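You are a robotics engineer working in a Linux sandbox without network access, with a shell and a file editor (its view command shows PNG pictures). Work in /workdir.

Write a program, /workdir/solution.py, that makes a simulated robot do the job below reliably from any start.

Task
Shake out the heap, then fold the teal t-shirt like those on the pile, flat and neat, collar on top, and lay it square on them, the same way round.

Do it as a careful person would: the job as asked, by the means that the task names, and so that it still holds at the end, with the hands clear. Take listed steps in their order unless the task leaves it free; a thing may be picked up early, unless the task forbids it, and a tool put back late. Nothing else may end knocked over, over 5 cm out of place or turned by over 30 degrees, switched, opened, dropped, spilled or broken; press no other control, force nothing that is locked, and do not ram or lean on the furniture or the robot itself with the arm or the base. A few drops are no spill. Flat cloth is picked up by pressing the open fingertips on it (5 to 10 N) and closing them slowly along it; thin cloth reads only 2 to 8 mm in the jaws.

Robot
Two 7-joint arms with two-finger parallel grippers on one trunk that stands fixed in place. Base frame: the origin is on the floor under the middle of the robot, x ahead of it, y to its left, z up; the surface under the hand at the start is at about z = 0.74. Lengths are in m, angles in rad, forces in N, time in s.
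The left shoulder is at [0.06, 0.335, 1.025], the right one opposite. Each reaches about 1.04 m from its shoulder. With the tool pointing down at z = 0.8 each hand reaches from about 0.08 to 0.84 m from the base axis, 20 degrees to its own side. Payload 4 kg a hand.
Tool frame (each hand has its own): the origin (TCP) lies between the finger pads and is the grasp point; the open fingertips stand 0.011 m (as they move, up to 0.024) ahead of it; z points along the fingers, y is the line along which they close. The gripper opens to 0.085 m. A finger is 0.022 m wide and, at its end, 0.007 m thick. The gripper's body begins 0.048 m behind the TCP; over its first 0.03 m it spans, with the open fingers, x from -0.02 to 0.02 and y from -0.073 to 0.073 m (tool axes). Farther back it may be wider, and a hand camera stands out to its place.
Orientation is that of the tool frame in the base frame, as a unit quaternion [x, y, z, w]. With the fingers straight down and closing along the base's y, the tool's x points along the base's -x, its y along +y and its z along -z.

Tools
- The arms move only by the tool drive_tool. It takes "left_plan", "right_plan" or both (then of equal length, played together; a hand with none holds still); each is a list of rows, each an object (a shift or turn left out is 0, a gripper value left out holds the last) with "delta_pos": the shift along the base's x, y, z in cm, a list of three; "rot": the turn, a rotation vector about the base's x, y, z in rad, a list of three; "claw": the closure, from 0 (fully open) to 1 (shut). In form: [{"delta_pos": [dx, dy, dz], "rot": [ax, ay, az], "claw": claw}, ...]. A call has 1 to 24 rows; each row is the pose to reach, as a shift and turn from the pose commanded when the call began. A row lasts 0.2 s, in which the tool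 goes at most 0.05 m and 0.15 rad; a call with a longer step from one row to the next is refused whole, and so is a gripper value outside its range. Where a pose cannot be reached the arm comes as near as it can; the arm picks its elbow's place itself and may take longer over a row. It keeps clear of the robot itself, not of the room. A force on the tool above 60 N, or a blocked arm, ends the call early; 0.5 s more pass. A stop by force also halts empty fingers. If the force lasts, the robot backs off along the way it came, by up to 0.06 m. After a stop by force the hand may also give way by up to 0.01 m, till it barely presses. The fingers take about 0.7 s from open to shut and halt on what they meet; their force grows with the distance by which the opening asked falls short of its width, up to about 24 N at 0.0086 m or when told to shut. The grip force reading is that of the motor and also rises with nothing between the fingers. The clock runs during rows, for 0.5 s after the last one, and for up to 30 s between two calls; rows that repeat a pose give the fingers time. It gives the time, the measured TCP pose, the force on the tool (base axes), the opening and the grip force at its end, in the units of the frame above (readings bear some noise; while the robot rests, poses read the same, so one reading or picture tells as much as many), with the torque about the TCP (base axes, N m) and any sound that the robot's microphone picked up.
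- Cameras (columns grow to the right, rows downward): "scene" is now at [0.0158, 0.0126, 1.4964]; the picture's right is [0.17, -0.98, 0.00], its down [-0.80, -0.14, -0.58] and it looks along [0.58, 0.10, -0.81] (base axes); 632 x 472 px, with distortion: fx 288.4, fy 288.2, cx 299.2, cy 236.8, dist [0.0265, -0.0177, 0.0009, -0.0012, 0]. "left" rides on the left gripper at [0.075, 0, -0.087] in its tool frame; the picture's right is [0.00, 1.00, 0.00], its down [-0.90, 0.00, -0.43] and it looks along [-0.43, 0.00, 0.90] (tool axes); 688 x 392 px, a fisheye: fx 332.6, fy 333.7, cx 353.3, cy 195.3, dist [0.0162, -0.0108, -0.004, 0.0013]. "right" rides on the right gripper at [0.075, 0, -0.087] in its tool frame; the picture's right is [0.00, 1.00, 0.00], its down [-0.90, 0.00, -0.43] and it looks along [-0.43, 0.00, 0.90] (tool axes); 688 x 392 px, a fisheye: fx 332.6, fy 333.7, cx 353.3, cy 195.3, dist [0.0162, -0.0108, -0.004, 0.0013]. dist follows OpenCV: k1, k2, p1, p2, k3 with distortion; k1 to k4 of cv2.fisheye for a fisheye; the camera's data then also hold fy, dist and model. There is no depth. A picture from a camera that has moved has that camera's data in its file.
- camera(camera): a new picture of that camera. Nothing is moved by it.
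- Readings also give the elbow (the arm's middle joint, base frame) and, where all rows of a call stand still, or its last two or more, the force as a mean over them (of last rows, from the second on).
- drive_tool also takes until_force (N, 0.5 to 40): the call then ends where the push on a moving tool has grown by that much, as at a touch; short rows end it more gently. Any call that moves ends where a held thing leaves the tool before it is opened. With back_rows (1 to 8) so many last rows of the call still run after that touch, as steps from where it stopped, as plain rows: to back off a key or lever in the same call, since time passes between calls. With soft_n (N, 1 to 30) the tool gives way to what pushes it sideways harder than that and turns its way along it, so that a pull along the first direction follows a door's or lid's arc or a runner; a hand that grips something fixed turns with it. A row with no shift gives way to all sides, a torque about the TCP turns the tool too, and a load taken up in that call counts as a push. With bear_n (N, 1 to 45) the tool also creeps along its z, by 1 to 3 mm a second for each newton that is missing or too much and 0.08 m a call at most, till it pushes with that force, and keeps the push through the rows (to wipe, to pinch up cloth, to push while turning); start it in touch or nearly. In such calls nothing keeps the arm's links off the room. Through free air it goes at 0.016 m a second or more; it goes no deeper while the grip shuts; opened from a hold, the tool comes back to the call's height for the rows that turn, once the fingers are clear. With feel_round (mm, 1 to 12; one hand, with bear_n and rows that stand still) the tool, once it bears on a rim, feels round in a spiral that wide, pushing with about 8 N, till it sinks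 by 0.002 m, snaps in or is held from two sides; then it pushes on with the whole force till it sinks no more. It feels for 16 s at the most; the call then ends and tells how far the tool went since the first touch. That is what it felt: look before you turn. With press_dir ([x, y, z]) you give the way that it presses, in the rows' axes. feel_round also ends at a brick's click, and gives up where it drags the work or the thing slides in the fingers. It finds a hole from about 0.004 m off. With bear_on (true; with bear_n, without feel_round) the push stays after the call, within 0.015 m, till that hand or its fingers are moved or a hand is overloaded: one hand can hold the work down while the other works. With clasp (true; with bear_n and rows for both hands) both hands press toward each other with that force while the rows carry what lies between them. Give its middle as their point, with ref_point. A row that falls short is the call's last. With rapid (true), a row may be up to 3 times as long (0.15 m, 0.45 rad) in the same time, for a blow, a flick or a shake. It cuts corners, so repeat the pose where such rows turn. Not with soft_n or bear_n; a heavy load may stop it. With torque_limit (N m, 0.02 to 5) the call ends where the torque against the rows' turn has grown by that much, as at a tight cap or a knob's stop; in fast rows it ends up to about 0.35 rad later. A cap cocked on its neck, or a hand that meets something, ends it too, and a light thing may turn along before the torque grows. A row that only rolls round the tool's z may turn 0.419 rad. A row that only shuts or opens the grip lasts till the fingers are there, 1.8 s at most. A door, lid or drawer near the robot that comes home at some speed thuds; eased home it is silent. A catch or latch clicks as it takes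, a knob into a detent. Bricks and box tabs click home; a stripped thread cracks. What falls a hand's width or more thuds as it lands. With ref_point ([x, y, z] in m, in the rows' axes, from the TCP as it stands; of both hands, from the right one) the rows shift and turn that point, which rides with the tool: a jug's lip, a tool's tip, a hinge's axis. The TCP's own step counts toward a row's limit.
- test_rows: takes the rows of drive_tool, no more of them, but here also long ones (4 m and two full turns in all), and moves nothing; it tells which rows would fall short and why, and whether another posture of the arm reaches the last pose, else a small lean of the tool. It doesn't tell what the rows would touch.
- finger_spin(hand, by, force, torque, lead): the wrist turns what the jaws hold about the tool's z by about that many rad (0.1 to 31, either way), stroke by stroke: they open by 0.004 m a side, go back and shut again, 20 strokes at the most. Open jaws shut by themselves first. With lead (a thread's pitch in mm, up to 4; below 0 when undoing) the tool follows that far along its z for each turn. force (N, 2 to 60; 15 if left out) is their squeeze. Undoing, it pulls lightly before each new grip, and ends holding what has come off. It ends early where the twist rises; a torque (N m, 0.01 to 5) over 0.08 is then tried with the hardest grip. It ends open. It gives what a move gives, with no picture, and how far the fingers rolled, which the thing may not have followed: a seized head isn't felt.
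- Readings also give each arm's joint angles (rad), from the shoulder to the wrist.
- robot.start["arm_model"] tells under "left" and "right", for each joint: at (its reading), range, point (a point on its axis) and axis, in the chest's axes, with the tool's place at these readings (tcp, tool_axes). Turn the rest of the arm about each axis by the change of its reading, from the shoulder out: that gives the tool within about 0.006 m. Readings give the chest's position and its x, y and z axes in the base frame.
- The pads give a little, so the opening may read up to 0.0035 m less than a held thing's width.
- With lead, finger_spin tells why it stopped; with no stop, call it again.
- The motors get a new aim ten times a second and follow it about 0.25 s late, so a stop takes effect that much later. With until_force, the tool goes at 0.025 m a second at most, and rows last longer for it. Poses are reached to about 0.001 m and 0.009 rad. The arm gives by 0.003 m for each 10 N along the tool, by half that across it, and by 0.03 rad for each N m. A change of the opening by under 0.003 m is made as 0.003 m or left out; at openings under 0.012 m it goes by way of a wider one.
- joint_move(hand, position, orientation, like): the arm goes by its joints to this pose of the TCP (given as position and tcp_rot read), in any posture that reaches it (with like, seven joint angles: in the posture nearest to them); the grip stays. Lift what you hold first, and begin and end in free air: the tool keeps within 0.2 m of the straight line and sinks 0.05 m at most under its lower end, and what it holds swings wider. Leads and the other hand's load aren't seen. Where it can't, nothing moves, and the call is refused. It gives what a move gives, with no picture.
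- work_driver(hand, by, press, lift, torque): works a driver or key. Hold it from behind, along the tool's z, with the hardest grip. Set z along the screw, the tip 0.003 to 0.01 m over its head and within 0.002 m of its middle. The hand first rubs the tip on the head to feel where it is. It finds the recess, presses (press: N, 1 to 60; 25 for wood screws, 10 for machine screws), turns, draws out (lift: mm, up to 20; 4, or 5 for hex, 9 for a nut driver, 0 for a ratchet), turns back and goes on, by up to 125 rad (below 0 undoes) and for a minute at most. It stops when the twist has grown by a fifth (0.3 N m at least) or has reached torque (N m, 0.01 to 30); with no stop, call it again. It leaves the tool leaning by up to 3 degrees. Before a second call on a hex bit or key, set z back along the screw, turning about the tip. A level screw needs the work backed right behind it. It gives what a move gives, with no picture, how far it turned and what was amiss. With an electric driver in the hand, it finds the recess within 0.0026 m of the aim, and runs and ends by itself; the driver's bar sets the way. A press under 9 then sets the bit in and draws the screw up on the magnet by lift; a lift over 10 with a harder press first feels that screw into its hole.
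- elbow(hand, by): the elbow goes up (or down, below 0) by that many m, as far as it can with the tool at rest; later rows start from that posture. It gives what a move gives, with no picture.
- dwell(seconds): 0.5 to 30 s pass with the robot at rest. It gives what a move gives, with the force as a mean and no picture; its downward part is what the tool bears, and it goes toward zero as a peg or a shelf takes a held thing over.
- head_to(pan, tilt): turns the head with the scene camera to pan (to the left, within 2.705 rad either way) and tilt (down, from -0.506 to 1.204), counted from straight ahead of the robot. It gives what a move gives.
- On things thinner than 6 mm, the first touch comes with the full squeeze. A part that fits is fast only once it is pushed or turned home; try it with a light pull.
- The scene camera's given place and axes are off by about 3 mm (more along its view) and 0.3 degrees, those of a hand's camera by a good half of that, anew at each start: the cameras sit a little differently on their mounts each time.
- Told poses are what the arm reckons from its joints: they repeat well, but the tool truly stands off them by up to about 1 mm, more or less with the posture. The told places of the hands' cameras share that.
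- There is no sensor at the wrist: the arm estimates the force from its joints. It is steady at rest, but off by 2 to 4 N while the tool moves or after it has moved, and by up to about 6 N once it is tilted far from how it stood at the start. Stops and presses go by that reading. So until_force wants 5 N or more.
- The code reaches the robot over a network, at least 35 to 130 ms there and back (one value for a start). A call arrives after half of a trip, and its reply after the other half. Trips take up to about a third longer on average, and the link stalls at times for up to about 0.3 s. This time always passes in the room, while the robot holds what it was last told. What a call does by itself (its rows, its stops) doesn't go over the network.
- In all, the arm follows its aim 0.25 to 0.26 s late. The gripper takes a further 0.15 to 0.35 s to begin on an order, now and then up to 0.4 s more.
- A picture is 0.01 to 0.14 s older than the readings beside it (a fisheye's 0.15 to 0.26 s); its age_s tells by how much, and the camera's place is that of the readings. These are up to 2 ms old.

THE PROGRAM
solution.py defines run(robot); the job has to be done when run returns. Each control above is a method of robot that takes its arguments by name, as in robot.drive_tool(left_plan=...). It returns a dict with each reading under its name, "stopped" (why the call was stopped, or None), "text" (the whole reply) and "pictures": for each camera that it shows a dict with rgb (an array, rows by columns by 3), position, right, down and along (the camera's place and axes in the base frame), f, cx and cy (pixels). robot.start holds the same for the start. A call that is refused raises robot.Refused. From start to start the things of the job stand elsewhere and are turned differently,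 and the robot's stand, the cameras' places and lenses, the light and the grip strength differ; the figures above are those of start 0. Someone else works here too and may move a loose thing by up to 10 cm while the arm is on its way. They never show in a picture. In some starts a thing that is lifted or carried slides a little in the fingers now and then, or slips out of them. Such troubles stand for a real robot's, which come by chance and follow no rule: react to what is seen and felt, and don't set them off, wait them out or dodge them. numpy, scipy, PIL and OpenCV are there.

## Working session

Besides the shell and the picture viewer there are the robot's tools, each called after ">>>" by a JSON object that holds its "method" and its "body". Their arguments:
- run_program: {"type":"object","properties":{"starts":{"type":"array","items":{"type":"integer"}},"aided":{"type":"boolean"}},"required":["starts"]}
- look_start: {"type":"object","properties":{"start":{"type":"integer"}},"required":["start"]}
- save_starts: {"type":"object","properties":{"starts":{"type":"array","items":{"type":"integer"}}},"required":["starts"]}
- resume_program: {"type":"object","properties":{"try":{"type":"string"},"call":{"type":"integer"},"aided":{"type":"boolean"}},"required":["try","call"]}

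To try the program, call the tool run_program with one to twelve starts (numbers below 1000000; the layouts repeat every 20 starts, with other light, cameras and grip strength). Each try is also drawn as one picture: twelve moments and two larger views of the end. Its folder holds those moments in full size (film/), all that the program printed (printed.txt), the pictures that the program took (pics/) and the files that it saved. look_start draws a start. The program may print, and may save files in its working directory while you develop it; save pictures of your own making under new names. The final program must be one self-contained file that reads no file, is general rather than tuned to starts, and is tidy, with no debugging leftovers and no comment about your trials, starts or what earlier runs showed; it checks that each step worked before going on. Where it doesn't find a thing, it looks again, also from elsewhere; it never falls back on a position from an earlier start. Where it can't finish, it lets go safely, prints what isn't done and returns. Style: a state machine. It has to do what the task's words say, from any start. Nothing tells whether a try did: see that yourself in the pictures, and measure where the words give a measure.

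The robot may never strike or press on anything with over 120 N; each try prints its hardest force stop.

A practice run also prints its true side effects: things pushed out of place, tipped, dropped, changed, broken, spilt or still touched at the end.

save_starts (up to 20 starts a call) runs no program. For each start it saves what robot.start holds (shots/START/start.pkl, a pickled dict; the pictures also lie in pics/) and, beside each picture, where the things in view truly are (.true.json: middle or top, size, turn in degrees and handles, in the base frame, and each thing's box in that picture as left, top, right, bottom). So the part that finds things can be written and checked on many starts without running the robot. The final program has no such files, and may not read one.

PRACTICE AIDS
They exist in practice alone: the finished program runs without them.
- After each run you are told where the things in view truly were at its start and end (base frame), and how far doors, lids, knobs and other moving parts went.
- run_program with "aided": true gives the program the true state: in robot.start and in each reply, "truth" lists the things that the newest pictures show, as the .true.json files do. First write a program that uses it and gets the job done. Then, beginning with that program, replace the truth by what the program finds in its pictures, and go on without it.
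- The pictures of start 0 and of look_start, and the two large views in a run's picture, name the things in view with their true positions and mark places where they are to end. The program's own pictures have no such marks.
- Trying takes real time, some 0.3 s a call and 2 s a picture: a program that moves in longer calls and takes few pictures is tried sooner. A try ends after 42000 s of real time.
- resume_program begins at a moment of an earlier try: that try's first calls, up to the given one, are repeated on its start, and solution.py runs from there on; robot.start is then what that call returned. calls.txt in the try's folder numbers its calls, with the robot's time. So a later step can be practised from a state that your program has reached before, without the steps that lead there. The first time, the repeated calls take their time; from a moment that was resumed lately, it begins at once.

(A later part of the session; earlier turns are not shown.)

```bash
cd /workdir && ls && wc -l src/*.py && cat src/00_head.py src/10_view.py
```

```text
__pycache__
dev
pics
runs
shots
solution.py
solution_014.py
src
src_007
src_008
src_009
src_014
start0
   27 src/00_head.py
  188 src/10_view.py
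  239 src/20_shirt.py
   64 src/25_pile.py
  190 src/30_motion.py
  169 src/40_cloth.py
  429 src/50_job.py
 1306 total
"""Shakes out a t-shirt, folds it like those on the pile and lays it on them.

The shirt is lifted by two ends, pulled taut and shaken, then taken by its hem and trailed out face down.
Its sides and its hem are folded in to the pile's size. Lifted by the folded end and trailed onto the pile,
the package turns print up. After every step the hand cameras look how the shirt lies.
"""

import enum
import functools
import itertools
from typing import NamedTuple

import cv2
import numpy as np
from scipy import ndimage, optimize
from scipy.spatial.transform import Rotation

TABLE_Z = 0.741
TABLE_EDGE_X = 0.25
FAR_X = 0.82                                  # the hands don't work farther out
WALL_Y = -0.485


class Trouble(Exception):
    """A step didn't go as planned."""


# ---------------------------------------------------------------- pictures

RES = 0.002                                   # side of a top view's cell
ORIGIN = np.array([0.14, -0.56])              # base x, y of its first cell
CELLS = (450, 560)
GRID = ORIGIN + RES * np.stack(np.indices(CELLS), -1)
FINGER_BOXES = (((-0.014, 0.015), (0.039, 0.056), (-0.03, 0.015)),
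                ((-0.02, 0.023), (0.036, 0.078), (-0.06, -0.022)))


def unit(v):
    v = np.asarray(v, float)
    return v / (np.linalg.norm(v) + 1e-12)


def heading(angle):
    return np.array([np.cos(angle), np.sin(angle)])


def bearing(v):
    return float(np.arctan2(v[1], v[0]))


def wrap(angle):
    return (angle + np.pi) % (2 * np.pi) - np.pi


def axes(angle):
    """Rows: the direction at this angle and the one to its left."""
    return np.array([heading(angle), heading(angle + np.pi / 2)])


def disc(radius):
    n = 2 * int(round(radius / RES)) + 1
    return cv2.getStructuringElement(cv2.MORPH_ELLIPSE, (n, n))


def morph(mask, operation, radius):
    return cv2.morphologyEx(mask.astype(np.uint8), operation, disc(radius)) > 0


def grow(mask, radius):
    return morph(mask, cv2.MORPH_DILATE, radius)


def area(mask):
    return float(mask.sum()) * RES ** 2


def blobs(mask, least):
    """Connected parts of at least this area, the largest first."""
    count, labels, stats, _ = cv2.connectedComponentsWithStats(mask.astype(np.uint8))
    order = sorted(range(1, count), key=lambda i: -stats[i, 4])
    return [labels == i for i in order if stats[i, 4] * RES ** 2 >= least]


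def around(point, radius):
    return np.linalg.norm(GRID - point, axis=-1) < radius


def centroid(mask):
    return GRID[mask].mean(0)


def outline(mask):
    contours, _ = cv2.findContours(mask.astype(np.uint8), cv2.RETR_EXTERNAL, cv2.CHAIN_APPROX_NONE)
    return ORIGIN + RES * max(contours, key=len)[:, 0, ::-1]


def fill(polygon):
    mask = np.zeros(CELLS, np.uint8)
    cv2.fillPoly(mask, [np.round((polygon - ORIGIN)[:, ::-1] / RES * 8).astype(np.int32)], 1, shift=3)
    return mask > 0


def sample(image, points, order=0):
    cells = (np.asarray(points) - ORIGIN) / RES
    return ndimage.map_coordinates(image.astype(np.float32), np.moveaxis(np.atleast_2d(cells), -1, 0), order=order)


def project(picture, points, widest=1.0):
    """Pixels of points given in the base frame."""
    offset = points - picture["position"]
    x, y, z = (offset @ np.asarray(picture[axis]) for axis in ("right", "down", "along"))
    k = picture["dist"]
    if picture["model"] == "fisheye":
        r = np.hypot(x, y) + 1e-12
        angle = np.arctan2(r, z)
        a2 = angle ** 2
        scale = angle * (1 + a2 * (k[0] + a2 * (k[1] + a2 * (k[2] + a2 * k[3])))) / r
        u, v, seen = scale * x, scale * y, angle < widest
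    else:
        a, b = x / np.maximum(z, 1e-3), y / np.maximum(z, 1e-3)
        r2 = a * a + b * b
        scale = 1 + r2 * (k[0] + r2 * (k[1] + r2 * k[4]))
        u = a * scale + 2 * k[2] * a * b + k[3] * (r2 + 2 * a * a)
        v = b * scale + k[2] * (r2 + 2 * b * b) + 2 * k[3] * a * b
        seen = r2 < 2.2
    pixels = np.stack([picture["f"] * u + picture["cx"], picture["fy"] * v + picture["cy"]], -1)
    return np.where(seen[..., None], pixels, -1e4).astype(np.float32)


def clear_of_fingers(picture):
    """The pixels of a picture that the open fingers of the camera's own hand don't cover."""
    clear = np.ones(picture["rgb"].shape[:2], np.uint8)
    if "tool_rot" not in picture:
        return clear
    tool = Rotation.from_quat(picture["tool_rot"])
    for side in (-1, 1):
        for box in FINGER_BOXES:
            corners = np.array(list(itertools.product(*box))) * (1, side, 1)
            pixels = project(picture, picture["tool_position"] + tool.apply(corners), widest=2.0)
            cv2.fillConvexPoly(clear, cv2.convexHull(pixels.astype(np.int32)), 0)
    return clear


def chroma(rgb):
    """Green over red, blue over green and brightness, as logarithms."""
    logs = np.log(rgb.astype(np.float32) + 4)
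    return np.stack([logs[..., 1] - logs[..., 0], logs[..., 2] - logs[..., 1], logs[..., 1]], -1)


def table_colour(picture, last=None):
    """The chroma of the green table top: near the last one, or else like most of the strip along its near edge."""
    places = GRID[60:330:3, 50:510:3]
    pixels = project(picture, np.dstack([places, np.full(places.shape[:2], TABLE_Z)]))
    rgb = cv2.remap(cv2.blur(picture["rgb"], (3, 3)), pixels, None, cv2.INTER_LINEAR)
    tones = chroma(rgb)
    green = (rgb[..., 1] > 70) & (rgb[..., 1] < 250) & (tones[..., 0] - tones[..., 1] > 0.17)
    colour = last
    for _ in range(4):
        if colour is None:
            alike = green & (places[..., 0] < TABLE_EDGE_X + 0.18)
        else:
            alike = green & (np.linalg.norm(tones[..., :2] - colour[:2], axis=-1) < 0.12)
        if alike.sum() > 200:
            colour = np.median(tones[alike], 0)
    if colour is None:
        raise Trouble("a picture doesn't show the table")
    return colour


def classify(rgb, table):
    """Masks of the shirts' teal, their print's colours and the bare work surface."""
    green, blue, light = np.moveaxis(chroma(cv2.GaussianBlur(rgb, (0, 0), 0.7)) - table, -1, 0)
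    orange = (blue < -0.36) & (green < -0.2)
    black = (light < -0.85) & (green < 0.08) & ~orange
    teal = (green + blue > 0.16) & (green > 0.07) & ~black
    white = (blue - 0.6 * green > 0.13) & (green < 0.0) & (green > -0.25) & (light > -0.35)
    bare = (np.abs(blue - 0.6 * green + 0.02) < 0.13) & (green > -0.5) & (green < 0.1) & (light > -0.8)
    return {"teal": teal, "orange": orange, "black": black, "white": white, "bare": bare & ~teal}


class View:
    """One picture laid out on a level plane."""

    def __init__(self, picture, z):
        pixels = project(picture, np.dstack([GRID, np.full(CELLS, z)]))
        self.rgb = cv2.remap(picture["rgb"], pixels, None, cv2.INTER_LINEAR)
        clear = clear_of_fingers(picture)
        self.seen = morph(cv2.remap(clear, pixels, None, cv2.INTER_NEAREST), cv2.MORPH_ERODE, 0.004)
        self.eye = np.asarray(picture["position"], float)
        self.masks = {name: mask & self.seen for name, mask in classify(self.rgb, picture["table"]).items()}
        teal = morph(self.masks["teal"], cv2.MORPH_OPEN, 0.002)
        marks = morph(self.masks["orange"] | self.masks["black"] | self.masks["white"], cv2.MORPH_CLOSE, 0.008)
        hull = np.zeros(CELLS, bool)
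        for part in blobs(morph(teal, cv2.MORPH_CLOSE, 0.004), 0.002):
            hull |= fill(cv2.convexHull(outline(part).astype(np.float32))[:, 0])
        cloth = morph(teal | (marks & grow(hull, 0.004)), cv2.MORPH_CLOSE, 0.003)
        self.cloth = morph(ndimage.binary_fill_holes(cloth), cv2.MORPH_OPEN, 0.003)


class Sight:
    """What several views agree on."""

    def __init__(self, pictures, z):
        self.pictures, self.z = pictures, z
        self.views = [View(picture, z) for picture in pictures]
        self.seen = np.any([view.seen for view in self.views], 0)
        self.cloth = morph(self.everywhere([view.cloth for view in self.views]), cv2.MORPH_CLOSE, 0.003)

    def everywhere(self, masks):
        return self.seen & np.all([mask | ~view.seen for mask, view in zip(masks, self.views)], 0)

    def anywhere(self, name):
        return np.any([view.masks[name] for view in self.views], 0)
```

```bash
cd /workdir && cat src/20_shirt.py src/25_pile.py
```

```text
# ---------------------------------------------------------------- the shirt's shape
# Shirt coordinates: u from the collar toward the hem, v across.

LENGTH, HALF_BODY = 0.378, 0.146
HALF_OUTLINE = np.array([(0.012, 0.0), (0.0, 0.052), (0.010, 0.064), (0.043, 0.125), (0.098, 0.222),
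                         (0.152, 0.185), (0.148, HALF_BODY), (LENGTH, HALF_BODY)])
PATTERN = np.vstack([HALF_OUTLINE, HALF_OUTLINE[:0:-1] * (1, -1)])
MIDDLE = np.array([0.19, 0.0])
HEM_CORNERS = np.array([(LENGTH, HALF_BODY), (LENGTH, -HALF_BODY)])
SLEEVE_TIPS = np.array([(0.098, 0.222), (0.098, -0.222)])
PRINT_BODY, PRINT_WINGS = np.array([0.157, -0.006]), np.array([0.110, -0.003])


def clip(polygon, normal, offset):
    """The part of a polygon on the near side of a line."""
    depth = polygon @ normal - offset
    points = []
    for i in range(len(polygon)):
        if depth[i - 1] * depth[i] < 0:
            points.append(polygon[i - 1] + (polygon[i] - polygon[i - 1]) * depth[i - 1] / (depth[i - 1] - depth[i]))
        if depth[i] <= 0:
            points.append(polygon[i])
    return np.array(points).reshape(-1, 2)


def folded_shape(left=1.0, right=1.0, length=1.0):
    """The pattern's outline when all is folded in that lies farther out than this."""
    shape = PATTERN
    for normal, offset in (((0, 1), left), ((0, -1), right), ((1, 0), length)):
        shape = clip(shape, np.array(normal), offset)
    return shape


class Frame(NamedTuple):
    """Shirt coordinates on the table: the collar's place, the bearing of the hem, and how well they fit."""

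    origin: np.ndarray
    angle: float
    match: float = 0.0

    def place(self, points):
        return self.origin + np.asarray(points, float) @ axes(self.angle)

    def local(self, points):
        return (points - self.origin) @ axes(self.angle).T


class Lie:
    """The pattern lying on the table, folded over along one line at most."""

    def __init__(self, x, y, angle, crease_angle, crease_offset):
        self.values = np.array([x, y, angle, crease_angle, crease_offset])
        self.frame = Frame(self.values[:2] - MIDDLE @ axes(angle), angle)
        self.normal = heading(crease_angle)
        self.offset = crease_offset + MIDDLE @ self.normal
        self.match = 0.0

    def beyond(self, points):
        """How far points of the pattern are past the crease."""
        return np.asarray(points, float) @ self.normal - self.offset

    def place(self, points):
        return self.frame.place(points - 2 * np.maximum(self.beyond(points), 0)[..., None] * self.normal)

    def direction(self, point, way):
        """Where a direction at a point of the pattern points on the table."""
        return unit(self.place(point + 0.001 * np.asarray(way)) - self.place(point))

    def layers(self):
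        parts = clip(PATTERN, self.normal, self.offset), clip(PATTERN, -self.normal, -self.offset)
        return [self.place(part) for part in parts if len(part) > 2]

    def depth(self, point):
        """How far inside the other layer this point of the pattern lies; below zero where it lies alone."""
        twin = point - 2 * self.beyond(point) * self.normal
        return cv2.pointPolygonTest(PATTERN.astype(np.float32), tuple(float(c) for c in twin), True)


def raster(polygons, centre, step, size):
    image = np.zeros((size, size), np.uint8)
    for polygon in polygons:
        cells = (polygon - centre) / step + (size - 1) / 2
        cv2.fillPoly(image, [np.round(cells[:, ::-1] * 16).astype(np.int32)], 1, shift=4)
    return image


def polar(image):
    """An image unrolled about its centroid, with rings weighted by their length, and that centroid."""
    middle = np.argwhere(image).mean(0)
    rings = np.arange(0.5, 0.45 * len(image))
    turns = np.arange(90) * 2 * np.pi / 90
    cells = middle[:, None, None] + heading(turns)[:, :, None] * rings
    return ndimage.map_coordinates(image.astype(np.float32), cells, order=1) * np.sqrt(rings), middle


@functools.lru_cache(None)
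def folded_patterns():
    """Creases all over the pattern, each with its unrolled silhouette and centroid."""
    creases, spectra, centroids = [], [], []
    for angle in np.radians(np.arange(0, 181, 6)):
        for offset in np.arange(0, ((PATTERN - MIDDLE) @ heading(angle)).max() + 0.012, 0.012):
            rings, middle = polar(raster(Lie(0, 0, 0, angle, offset).layers(), 0, 0.01, 71))
            for side in (1, -1):
                creases.append((side * angle, offset))
                spectra.append(np.fft.rfft(np.roll(rings[::-1], 1, 0) if side < 0 else rings, axis=0))
                centroids.append((middle - 35) * 0.01 * (1, side))
    return creases, np.array(spectra, np.complex64), np.array(centroids)


def window(mask, step, size):
    centre = centroid(mask)
    points = centre + step * (np.stack(np.indices((size, size)), -1) - (size - 1) / 2)
    return centre, (sample(mask, points, 1) > 0.5).astype(np.uint8)


def cover(mask, polygons_of, start, steps):
    """The values near the start whose polygons cover the mask best, and the share that both have in common."""
    centre, image = window(mask, 0.003, 230)

    def miss(change):
        model = raster(polygons_of(start + change), centre, 0.003, 230)
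        return cv2.countNonZero(model ^ image) / cv2.countNonZero(model | image)

    simplex = np.vstack([np.zeros(len(steps)), np.diag(steps)])
    best = optimize.minimize(miss, simplex[0], method="Nelder-Mead",
                             options={"initial_simplex": simplex, "xatol": 5e-4, "fatol": 3e-4, "maxfev": 250})
    return start + best.x, 1 - best.fun


def align(mask, shape, angle):
    """The frame, turned about as given, in which a shape covers the mask best."""
    moments = cv2.moments(shape.astype(np.float32) * 1000)
    middle = np.array([moments["m10"], moments["m01"]]) / moments["m00"] / 1000
    values, match = cover(mask, lambda v: [v[:2] + (shape - middle) @ axes(v[2])],
                          np.r_[centroid(mask), angle], [0.008, 0.008, 0.08])
    return Frame(values[:2] - middle @ axes(values[2]), wrap(values[2]), match)


def refine(mask, lie):
    values, match = cover(mask, lambda v: Lie(*v).layers(), lie.values, [0.012, 0.012, 0.06, 0.08, 0.012])
    found = Lie(*values)
    found.match = match
    return found


def recognise(mask):
    """The lie that explains a silhouette best."""
    creases, spectra, centroids = folded_patterns()
    centre, image = window(mask, 0.01, 71)
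    spectrum = np.fft.rfft(polar(image)[0], axis=0)
    common = np.fft.irfft(np.einsum("kr,nkr->nk", spectrum, spectra.conj()), axis=1)
    own = np.fft.irfft((np.abs(spectra) ** 2).sum(2), axis=1)[:, :1]
    scores = 2 * common - own
    starts = []
    for flat in np.argsort(-scores, axis=None)[:3000]:
        index, turn = np.unravel_index(flat, scores.shape)
        angle = turn * 2 * np.pi / 90
        lie = Lie(*(centre - centroids[index] @ axes(angle)), angle, *creases[index])
        marks = lie.place(np.vstack([HEM_CORNERS, SLEEVE_TIPS]))
        if all(np.abs(marks - other).max() > 0.05 for _, other in starts):
            starts.append((lie, marks))
        if len(starts) == 8:
            break
    return max((refine(mask, lie) for lie, _ in starts), key=lambda lie: lie.match)


def corners(mask, cells=9):
    """The places where a silhouette is pointed over so many cells: position, outward direction, sharpness (0 to 1)."""
    line = ndimage.gaussian_filter1d(outline(mask), 1.0, axis=0, mode="wrap")
    ahead, behind = np.roll(line, -cells, 0) - line, np.roll(line, cells, 0) - line
    ahead, behind = (arm / (np.linalg.norm(arm, axis=1, keepdims=True) + 1e-9) for arm in (ahead, behind))
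    inward = (ahead + behind) / 2
    sharp = np.linalg.norm(inward, axis=1) * (sample(mask, line + 0.012 * inward) > 0)
    peaks = (sharp == ndimage.maximum_filter1d(sharp, 2 * cells - 1, mode="wrap")) & (sharp > 0.35)
    return [(line[i], -unit(inward[i]), sharp[i]) for i in np.flatnonzero(peaks)]


def flat_tips(sight, mask):
    """Corners of the cloth that two views put at the same place: those lie on the table."""
    near = grow(mask, 0.006)
    found = [(index, *corner) for index, view in enumerate(sight.views)
             for part in blobs(view.cloth, 0.004) if (part & mask).any()
             for corner in corners(part)
             if sample(near, corner[0])[0] and not sample(grow(~view.seen, 0.008), corner[0])[0]]
    tips = []
    for _, point, outward, _ in sorted(found, key=lambda corner: -corner[3]):
        same = [c for c in found if np.linalg.norm(c[1] - point) < 0.009 and c[2] @ outward > 0.7]
        if len({c[0] for c in same}) > 1 and all(np.linalg.norm(point - tip[0]) > 0.02 for tip in tips):
            tips.append((np.mean([c[1] for c in same], 0), unit(np.mean([c[2] for c in same], 0)),
                         np.mean([c[3] for c in same])))
    return tips


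def snap(mask, point, outward, radius=0.035):
    """The place near a point where the silhouette reaches farthest in a direction, or None."""
    line = outline(mask)
    line = line[np.linalg.norm(line - point, axis=1) < radius]
    if len(line) < 5:
        return None
    reach = line @ outward
    return line[reach > reach.max() - 0.002].mean(0)


def face_up(sight, mask, lie):
    """Whether the part of the shirt short of its crease lies with the print up."""
    shown = area(sight.anywhere("orange") & mask & around(lie.place(PRINT_BODY), 0.06))
    return (shown > 0.0005) != (lie.beyond(PRINT_BODY) > 0)


def edge(mask, frame, way, low, high):
    """How far the silhouette reaches along an axis of the frame, in the band between two values of the other."""
    points = frame.local(GRID[mask])
    across = points @ np.abs(way)[::-1]
    reaches = [np.max(points[band] @ way) for start in np.arange(low, high, 0.004)
               if (band := (across >= start) & (across < start + 0.004)).any()]
    if not reaches:
        raise Trouble("the shirt isn't where it was expected")
    return float(np.median(reaches)) + RES / 4


def lies_flat(mask, frame, folds):
    """Whether the silhouette is that of the flat shirt with just these folds, and nothing sticks out."""
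    if frame.match < 0.86:
        return False
    along, across = frame.local(GRID[mask]).T
    for name, side in (("left", 1), ("right", -1)):
        reach = (side * across).max()
        if name in folds:
            good = reach < folds[name] + 0.02
        else:
            good = (reach > HALF_BODY + (0.005 if folds else 0.02)
                    and edge(mask, frame, (0, side), 0.33, 0.36) > HALF_BODY - 0.018)
        if not good:
            return False
    if "length" in folds:
        return np.ptp(along) < folds["length"] + 0.04
    return edge(mask, frame, (1, 0), -0.06, 0.06) + edge(mask, frame, (-1, 0), -0.06, 0.06) > LENGTH - 0.025


# ---------------------------------------------------------------- the pile

class Pile(NamedTuple):
    """The top shirt of the pile: its frame, size and height."""

    frame: Frame
    width: float
    length: float
    top: float

    def footprint(self):
        return fill(self.frame.place(folded_shape(self.width / 2, self.width / 2, self.length)))

    def middle(self):
        return self.frame.place((self.length / 2, 0))

    def overhang(self, mask):
        """How far a silhouette reaches past the pile's rectangle."""
        points = self.frame.local(GRID[mask]) - (self.length / 2, 0)
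        return (np.abs(points) - (self.length / 2, self.width / 2)).max()


def print_height(pictures, near):
    """The height at which the views of the print near a place come together, or None."""
    z, rays, spots = TABLE_Z + 0.045, [], []
    for view in Sight(pictures, z).views:
        wings = view.masks["white"] & view.cloth & around(near, 0.11)
        if area(wings) > 0.001 and not (grow(wings, 0.008) & ~view.seen).any():
            spots.append(centroid(wings))
            rays.append((view.eye[:2] - spots[-1]) / (view.eye[2] - z))
    if len(rays) < 2:
        return None
    rays, spots = rays - np.mean(rays, 0), spots - np.mean(spots, 0)
    return z - (rays * spots).sum() / (rays * rays).sum()


def print_frame(sight, near):
    """The frame of a shirt whose print shows whole and smooth near a place, or None."""
    body, wings = (morph(sight.anywhere(name) & sight.cloth & around(near, 0.2), cv2.MORPH_OPEN, 0.002)
                   for name in ("orange", "white"))
    if not all(0.0018 < area(part) < 0.004 for part in (body, wings)):
        return None
    down, wanted = centroid(body) - centroid(wings), PRINT_BODY - PRINT_WINGS
    if abs(np.linalg.norm(down) - np.linalg.norm(wanted)) > 0.008:
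        return None
    angle = wrap(bearing(down) - bearing(wanted))
    return Frame(centroid(body) - PRINT_BODY @ axes(angle), angle)


def folded_shirt(sight):
    """The folded shirt in sight that lies print up most neatly, or None."""
    found = []
    for part in blobs(sight.cloth, 0.02):
        body, wings = sight.anywhere("orange") & part, sight.anywhere("white") & part
        if area(body) > 0.0008 and area(wings) > 0.001 and area(part) < 0.06:
            frame = align(part, folded_shape(0.083, 0.083, 0.188), bearing(centroid(body) - centroid(wings)))
            if frame.match > 0.85:
                left, right = (edge(part, frame, (0, side), 0.05, 0.15) for side in (1, -1))
                end = edge(part, frame, (1, 0), -0.05, 0.05)
                frame = frame._replace(origin=frame.place((0, (left - right) / 2)))
                found.append(Pile(frame, left + right, end, sight.z))
    return max(found, key=lambda pile: pile.frame.match, default=None)
```

```bash
cd /workdir && cat src/30_motion.py src/40_cloth.py
```

```text
# ---------------------------------------------------------------- moving the arms

HANDS = ("left", "right")
SIDE = {"left": 1, "right": -1}
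OPEN = 0.085
TIP = 0.024                                   # shut fingertips ahead of the TCP
WRIST = 0.333                                 # the wrist's middle behind the fingertips
REACH = (0.245, 0.722)                        # from the shoulder to the wrist
MOST_TURN = 2.7                               # of the hand against the arm's direction
CAMERA = np.array([0.075, 0.0, -0.087])       # in the tool frame
CAMERA_TILT = 0.447
HOME_JOINTS = (0.3, 0.25, 0.0, 1.55, 0.0, 1.34, -0.3)
FINGERS_DOWN = Rotation.from_quat([1, 0, 0, 0])


class Pose(NamedTuple):
    """A hand: its fingertips' place, its camera's bearing, the way its fingers lean, and their gap."""

    xy: np.ndarray
    z: float
    turn: float
    lean: np.ndarray = np.zeros(2)
    gap: float = 0.0

    def but(self, **changes):
        return self._replace(**changes)

    def toward(self, goal, share):
        return Pose(*(np.add(a, share * np.subtract(b, a)) for a, b in zip(self, goal)))

    def rotation(self):
        return leaning(self.lean) * Rotation.from_euler("z", self.turn) * FINGERS_DOWN

    def turned_to(self, tool):
        """The pose with the tool in this rotation."""
        along = tool.apply([0, 0, 1])
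        lean = unit(along[:2]) * np.arccos(np.clip(-along[2], -1, 1))
        return self.but(turn=bearing((leaning(lean).inv() * tool).apply([1, 0, 0])), lean=lean)

    def tilted(self, lean):
        pose = self.turned_to(leaning(lean) * self.rotation())
        return pose.but(turn=self.turn + wrap(pose.turn - self.turn))

    def eye(self):
        return self.behind(TIP) + self.rotation().apply(CAMERA)

    def behind(self, distance):
        """The point on the tool's axis that far behind the fingertips."""
        return np.r_[self.xy, self.z] - distance * self.rotation().apply([0, 0, 1])


def leaning(lean):
    return Rotation.from_rotvec([lean[1], -lean[0], 0])


def step_between(start, end):
    """The TCP's shift and turn from one pose to another."""
    return end.behind(TIP) - start.behind(TIP), (end.rotation() * start.rotation().inv()).as_rotvec()


class Arms:
    """The robot's two arms, moved by poses of their fingertips."""

    def __init__(self, robot):
        self.robot = robot
        self.reading = robot.start
        self.gaps = {hand: robot.start[f"{hand}_opening"] for hand in HANDS}
        self.holding = set()
        self.let_go_at = []                   # where the ends of cloth that was trailed out lie
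        self.table_colours = {}
        self.shoulders = {hand: np.add(robot.start["arm_model"][hand]["point"][1], robot.start["chest position"])
                          for hand in HANDS}

    def call(self, control, **arguments):
        try:
            self.reading = getattr(self.robot, control)(**arguments)
        except self.robot.Refused as refusal:
            raise Trouble(f"the robot refused a move ({refusal})") from refusal

    def pose(self, hand):
        tool = Rotation.from_quat(self.reading[f"{hand}_tcp_rot"])
        tip = np.add(self.reading[f"{hand}_position"], tool.apply([0, 0, TIP]))
        return Pose(tip[:2], tip[2], 0.0, gap=self.gaps[hand]).turned_to(tool)

    def has_cloth(self, hand):
        return self.reading[f"{hand}_opening"] > 0.0008

    def reaches(self, hand, pose):
        return REACH[0] < np.linalg.norm(pose.behind(WRIST) - self.shoulders[hand]) < REACH[1]

    def within_reach(self, hand, pose):
        """The pose, turned no farther than the wrist can and leaning as much as the arm needs to get there."""
        away = unit(pose.xy - self.shoulders[hand][:2])
        for extra in sorted(np.arange(-50, 130) / 100, key=abs):
            leant = pose.but(lean=pose.lean + extra * away)
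            if self.reaches(hand, leant):
                arm = bearing(leant.behind(WRIST) - self.shoulders[hand])
                return leant.but(turn=np.clip(pose.turn, arm - MOST_TURN, arm + MOST_TURN))
        raise Trouble(f"a place is out of the {hand} arm's reach")

    def rows(self, ways, pace=0.042, spin=0.13):
        """Poses of all hands, one row apart, along their ways."""
        rows = [{hand: self.pose(hand) for hand in ways}]
        for goals in zip(*ways.values()):
            start = rows[-1]
            goals = {hand: self.within_reach(hand, goal) for hand, goal in zip(ways, goals)}
            count = 1
            for hand, goal in goals.items():
                shift, turn = (8 * np.linalg.norm(part)
                               for part in step_between(start[hand], start[hand].toward(goal, 1 / 8)))
                count = max(count, int(np.ceil(max(shift / pace, turn / spin))))
            rows += [{hand: start[hand].toward(goal, (i + 1) / count) for hand, goal in goals.items()}
                     for i in range(count)]
        return rows[1:]

    def drive(self, rows, **options):
        """One call of drive_tool. Returns why it stopped, if it did."""
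        plans = {}
        for hand in rows[0]:
            start = self.pose(hand)
            steps = [(*step_between(start, row[hand]), row[hand].gap) for row in rows]
            plans[f"{hand}_plan"] = [{"delta_pos": (100 * shift).tolist(), "rot": turn.tolist(),
                                      "claw": float(np.clip(1 - gap / OPEN, 0, 1))} for shift, turn, gap in steps]
            self.gaps[hand] = float(rows[-1][hand].gap)
        self.call("drive_tool", **plans, **options)
        return self.reading["stopped"]

    def miss(self, row):
        return max(np.linalg.norm(pose.behind(TIP) - self.reading[f"{hand}_position"]) for hand, pose in row.items())

    def check_grips(self):
        empty = {hand for hand in self.holding if not self.has_cloth(hand)}
        if empty:
            self.holding -= empty
            raise Trouble("the cloth isn't in the fingers")

    def move(self, ways, pace=0.042, **options):
        """Takes each hand through its poses, all hands in step, and checks that they got there."""
        rows = self.rows(ways, pace)
        for _ in range(8):
            part = rows[:24]
            stopped = self.drive(part, **options)
            self.check_grips()
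            if stopped and "left the tool" in stopped:
                rows = rows[int(np.argmin([self.miss(row) for row in part])):]
            elif stopped or self.miss(part[-1]) > 0.012:
                raise Trouble(f"a hand didn't get to its place ({stopped or 'it fell short'})")
            elif len(rows) > len(part):
                rows = rows[len(part):]
            else:
                return
        raise Trouble("a move was stopped again and again")

    def go_home(self):
        """Both hands above the table, elbows up, cameras on the far side."""
        for hand in HANDS:
            pose = Pose(np.array([0.45, 0.2 * SIDE[hand]]), 1.03, 0.0)
            self.call("joint_move", hand=hand, position=pose.behind(TIP).tolist(),
                      orientation=pose.rotation().as_quat().tolist(), like=list(HOME_JOINTS))

    def raise_elbows(self, hands=HANDS):
        """Brings elbows that have swung aside back over the line from shoulder to wrist."""
        for hand in hands:
            arm = unit((self.pose(hand).behind(WRIST) - self.shoulders[hand])[:2])
            elbow = np.subtract(self.reading[f"{hand}_elbow"], self.shoulders[hand])
            if abs(arm[0] * elbow[1] - arm[1] * elbow[0]) > 0.06:
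                self.call("elbow", hand=hand, by=0.3)

    def picture(self, camera):
        """A new picture, with the table's colour as this camera last saw it from high up."""
        picture = dict(self.robot.camera(camera=camera)["pictures"][camera])
        if picture["position"][2] > TABLE_Z + 0.3 or camera not in self.table_colours:
            self.table_colours[camera] = table_colour(picture, self.table_colours.get(camera))
        if camera in HANDS:
            picture.update(tool_rot=self.reading[f"{camera}_tcp_rot"],
                           tool_position=np.array(self.reading[f"{camera}_position"]))
        return dict(picture, table=self.table_colours[camera])

    def aim_cameras(self, eyes):
        """Takes the hands' cameras to these places, looking straight down."""
        level = Pose(np.zeros(2), 0.0, 0.0, np.array([CAMERA_TILT, 0.0]), OPEN)
        offset = level.eye()
        self.move({hand: [level.but(xy=eye[:2] - offset[:2], z=eye[2] - offset[2])] * 2 for hand, eye in eyes.items()})
        self.raise_elbows(eyes)

    def look_from(self, eyes):
        self.aim_cameras(eyes)
        return [self.picture(hand) for hand in eyes]


# ---------------------------------------------------------------- handling cloth

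HOVER = 0.04
PRESS = 7.0
HANG = 0.39                                   # a height from which the whole shirt hangs free
CAMERAS_OUT = {hand: SIDE[hand] * np.pi / 2 for hand in HANDS}
PARKING = {"left": np.array([0.5, 0.45]), "right": np.array([0.62, -0.32])}


class Grip(NamedTuple):
    """Where the open fingers are set down, and where they meet."""

    start: Pose
    end: np.ndarray


def turn_across(axis, wanted):
    """The hand's turn, near the wanted one, at which its fingers close along an axis."""
    return wanted + wrap(2 * (bearing(axis) + np.pi / 2 - wanted)) / 2


def edge_grip(pose, inward, depth=0.02, margin=0.013):
    """For a pose on the cloth's edge: one finger stays on the cloth while the other sweeps the edge against it."""
    return Grip(pose.but(xy=pose.xy + (depth - margin) / 2 * inward, gap=depth + margin), pose.xy + depth * inward)


def upright_grip(point, inward, turn, z=TABLE_Z + 0.005):
    return edge_grip(Pose(point, z, turn_across(inward, turn)), inward)


def tip_grip(point, outward, turn):
    """The fingers close on a pointed end from both sides."""
    start = Pose(point - 0.014 * outward, TABLE_Z + 0.006, turn_across(outward[::-1] * (1, -1), turn), gap=0.045)
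    return Grip(start, start.xy)


class Hold(NamedTuple):
    """Cloth between the hands: their distance, each one's turn while they face ahead, and its roll to the right."""

    span: float
    turns: dict
    rolls: tuple = (0.0, 0.0)

    def poses(self, centre, z, facing=0.0, leans=(0.0, 0.0)):
        """The leans, left and right, are toward the way the hands face."""
        ahead, left = axes(facing)
        return {hand: Pose(centre + SIDE[hand] * self.span / 2 * left, z, self.turns[hand] + facing, -roll * left)
                .tilted(lean * ahead) for hand, roll, lean in zip(HANDS, self.rolls, leans) if hand in self.turns}

    def ways(self, *stations):
        return in_turn(*(self.poses(*station) for station in stations))


def in_turn(*poses):
    """Each hand's way through a series of poses of all hands."""
    return {hand: [step[hand] for step in poses] for hand in poses[0]}


def facing_of(left, right):
    """The way that two hands at these places face."""
    return wrap(bearing(left - right) - np.pi / 2)


def crossing(poses):
    """The hand nearer to the robot, and how far to its own side it has to go to be out from under the other arm."""
    near, far = sorted(poses, key=lambda hand: poses[hand].xy[0])
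    ahead, aside = poses[far].xy - poses[near].xy
    room = poses[near].xy[1] - WALL_Y - 0.16 if near == "right" else np.inf
    return near, max(0.0, min(0.22 + SIDE[near] * aside, 0.25, room)) if ahead > 0.08 else 0.0


class Folder(Arms):
    """The ways in which the hands pick up, shake, lay and fold cloth."""

    def poses(self, hands=HANDS):
        return {hand: self.pose(hand) for hand in hands}

    def station(self, hold, centre, z, facing, least=0.0):
        """A place for a hold, both hands leaning alike and no more than they must to reach it."""
        for lean in np.arange(least, 1.3, 0.02):
            if all(self.reaches(hand, pose) for hand, pose in hold.poses(centre, z, facing, (lean, lean)).items()):
                return centre, z, facing, (lean, lean)
        raise Trouble("a place is out of the arms' reach")

    def hover(self, grips, clear):
        """Brings the open fingers over their grips; a hand that must pass under the other arm comes in low."""
        above = {hand: grip.start.but(z=grip.start.z + HOVER) for hand, grip in grips.items()}
        aside = {hand: pose.but(z=pose.z + clear) for hand, pose in above.items()}
        if len(grips) == 2:
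            near, depth = crossing(above)
            aside[near] = aside[near].but(xy=above[near].xy + (0, SIDE[near] * depth))
        self.move(in_turn(aside, above))
        self.raise_elbows(grips)

    def pinch(self, grips):
        """Presses the fingertips on the cloth, closes them along it and checks that they hold it."""
        self.move({hand: [grip.start] for hand, grip in grips.items()}, pace=0.03)
        for _ in range(4):
            self.drive([self.poses(grips)] * 3, bear_n=PRESS)
            if all(self.reading[f"{hand}_force"][2] > PRESS / 2 for hand in grips):
                break
        down = self.poses(grips)
        shut = {hand: pose.but(xy=grips[hand].end, gap=0.0) for hand, pose in down.items()}
        rows = [{hand: pose.toward(shut[hand], step / 4).but(gap=pose.gap * (1 - step / 5))
                 for hand, pose in down.items()} for step in (1, 2, 3, 4)]
        if self.drive(rows + [shut] * 2, bear_n=PRESS):
            self.drive([{hand: self.pose(hand).but(xy=pose.xy, gap=0.0) for hand, pose in shut.items()}] * 3)
        self.holding, self.let_go_at = set(grips), []
        self.move({hand: [pose.but(z=pose.z + 0.008)] for hand, pose in self.poses(grips).items()})

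    def release(self, hands, away=np.zeros(2), gap=0.03):
        """Opens the fingers and draws them off the cloth's edge, then up."""
        self.holding -= set(hands)
        self.move({hand: [pose.but(gap=gap), pose.but(gap=gap, xy=pose.xy + 0.012 * away, z=pose.z + 0.02),
                          pose.but(gap=gap, xy=pose.xy + 0.02 * away, z=pose.z + HOVER + 0.01)]
                   for hand, pose in self.poses(hands).items()})

    def part(self):
        """Takes a hand that is under the other arm out to its own side."""
        near, depth = crossing(self.poses())
        if depth > 0.1:
            pose = self.pose(near)
            self.move({near: [pose.but(xy=pose.xy + (0, SIDE[near] * depth), lean=np.zeros(2))]})

    def park(self, hand):
        """Takes an empty hand out of the other one's way."""
        self.part()
        self.move({hand: [Pose(PARKING[hand], TABLE_Z + 0.3, 0.0, gap=0.03)]})
        self.raise_elbows([hand])

    def stretch(self, hold, centre, z, most):
        """Parts the hands until the cloth between them is taut."""
        stopped = self.drive(self.rows(hold._replace(span=most).ways((centre, z))), until_force=6)
        self.check_grips()
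        now = self.poses()
        return hold._replace(span=np.linalg.norm(now["left"].xy - now["right"].xy) - (0.035 if stopped else 0.02))

    def shake(self, hold, centre, z):
        rest = hold.poses(centre, z)
        flicks = [hold.poses(centre + (0.03 * way, 0), z + 0.045 * way) for way in (1, -1) * 4]
        self.move(in_turn(rest))
        self.move(in_turn(*flicks, *[rest] * 4), pace=0.14, rapid=True)

    def trail(self, hold, end, facing, way, height, run, first=(0, 0), last=(0, 0)):
        """Draws the hanging cloth along a way while lowering it, so that it trails out flat, and lets go."""
        self.move(hold.ways((end - (run - 0.06) * way, TABLE_Z + height - 0.02, facing, first),
                            (end - 0.06 * way, TABLE_Z + 0.04, facing, last), (end, TABLE_Z + 0.008, facing, last)))
        self.release(hold.turns, way)
        self.let_go_at = [pose.xy for pose in self.poses(hold.turns).values()]

    def fold_over(self, landings, z, lean):
        """Carries the held edge over in an arc to where it is to land and lets go; back again if a hand loses it."""
        starts, ways = self.poses(landings), {}
        for hand, start in starts.items():
            across = landings[hand] - start.xy
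            ways[hand] = [start.but(xy=start.xy + across * (1 - np.cos(angle)) / 2,
                                    z=start.z + (z - start.z) * angle / np.pi
                                    + 0.43 * np.linalg.norm(across) * np.sin(angle),
                                    lean=-lean * unit(across) * angle / np.pi)
                          for angle in np.linspace(0, np.pi, 9)[1:]]
        try:
            self.move(ways, pace=0.035)
        except Trouble:
            if len(self.holding) == 1:
                self.move({hand: way[-2::-1] + [starts[hand]] for hand, way in ways.items()}, pace=0.035)
            raise
        self.release(landings, unit(across), gap=0.022)
```

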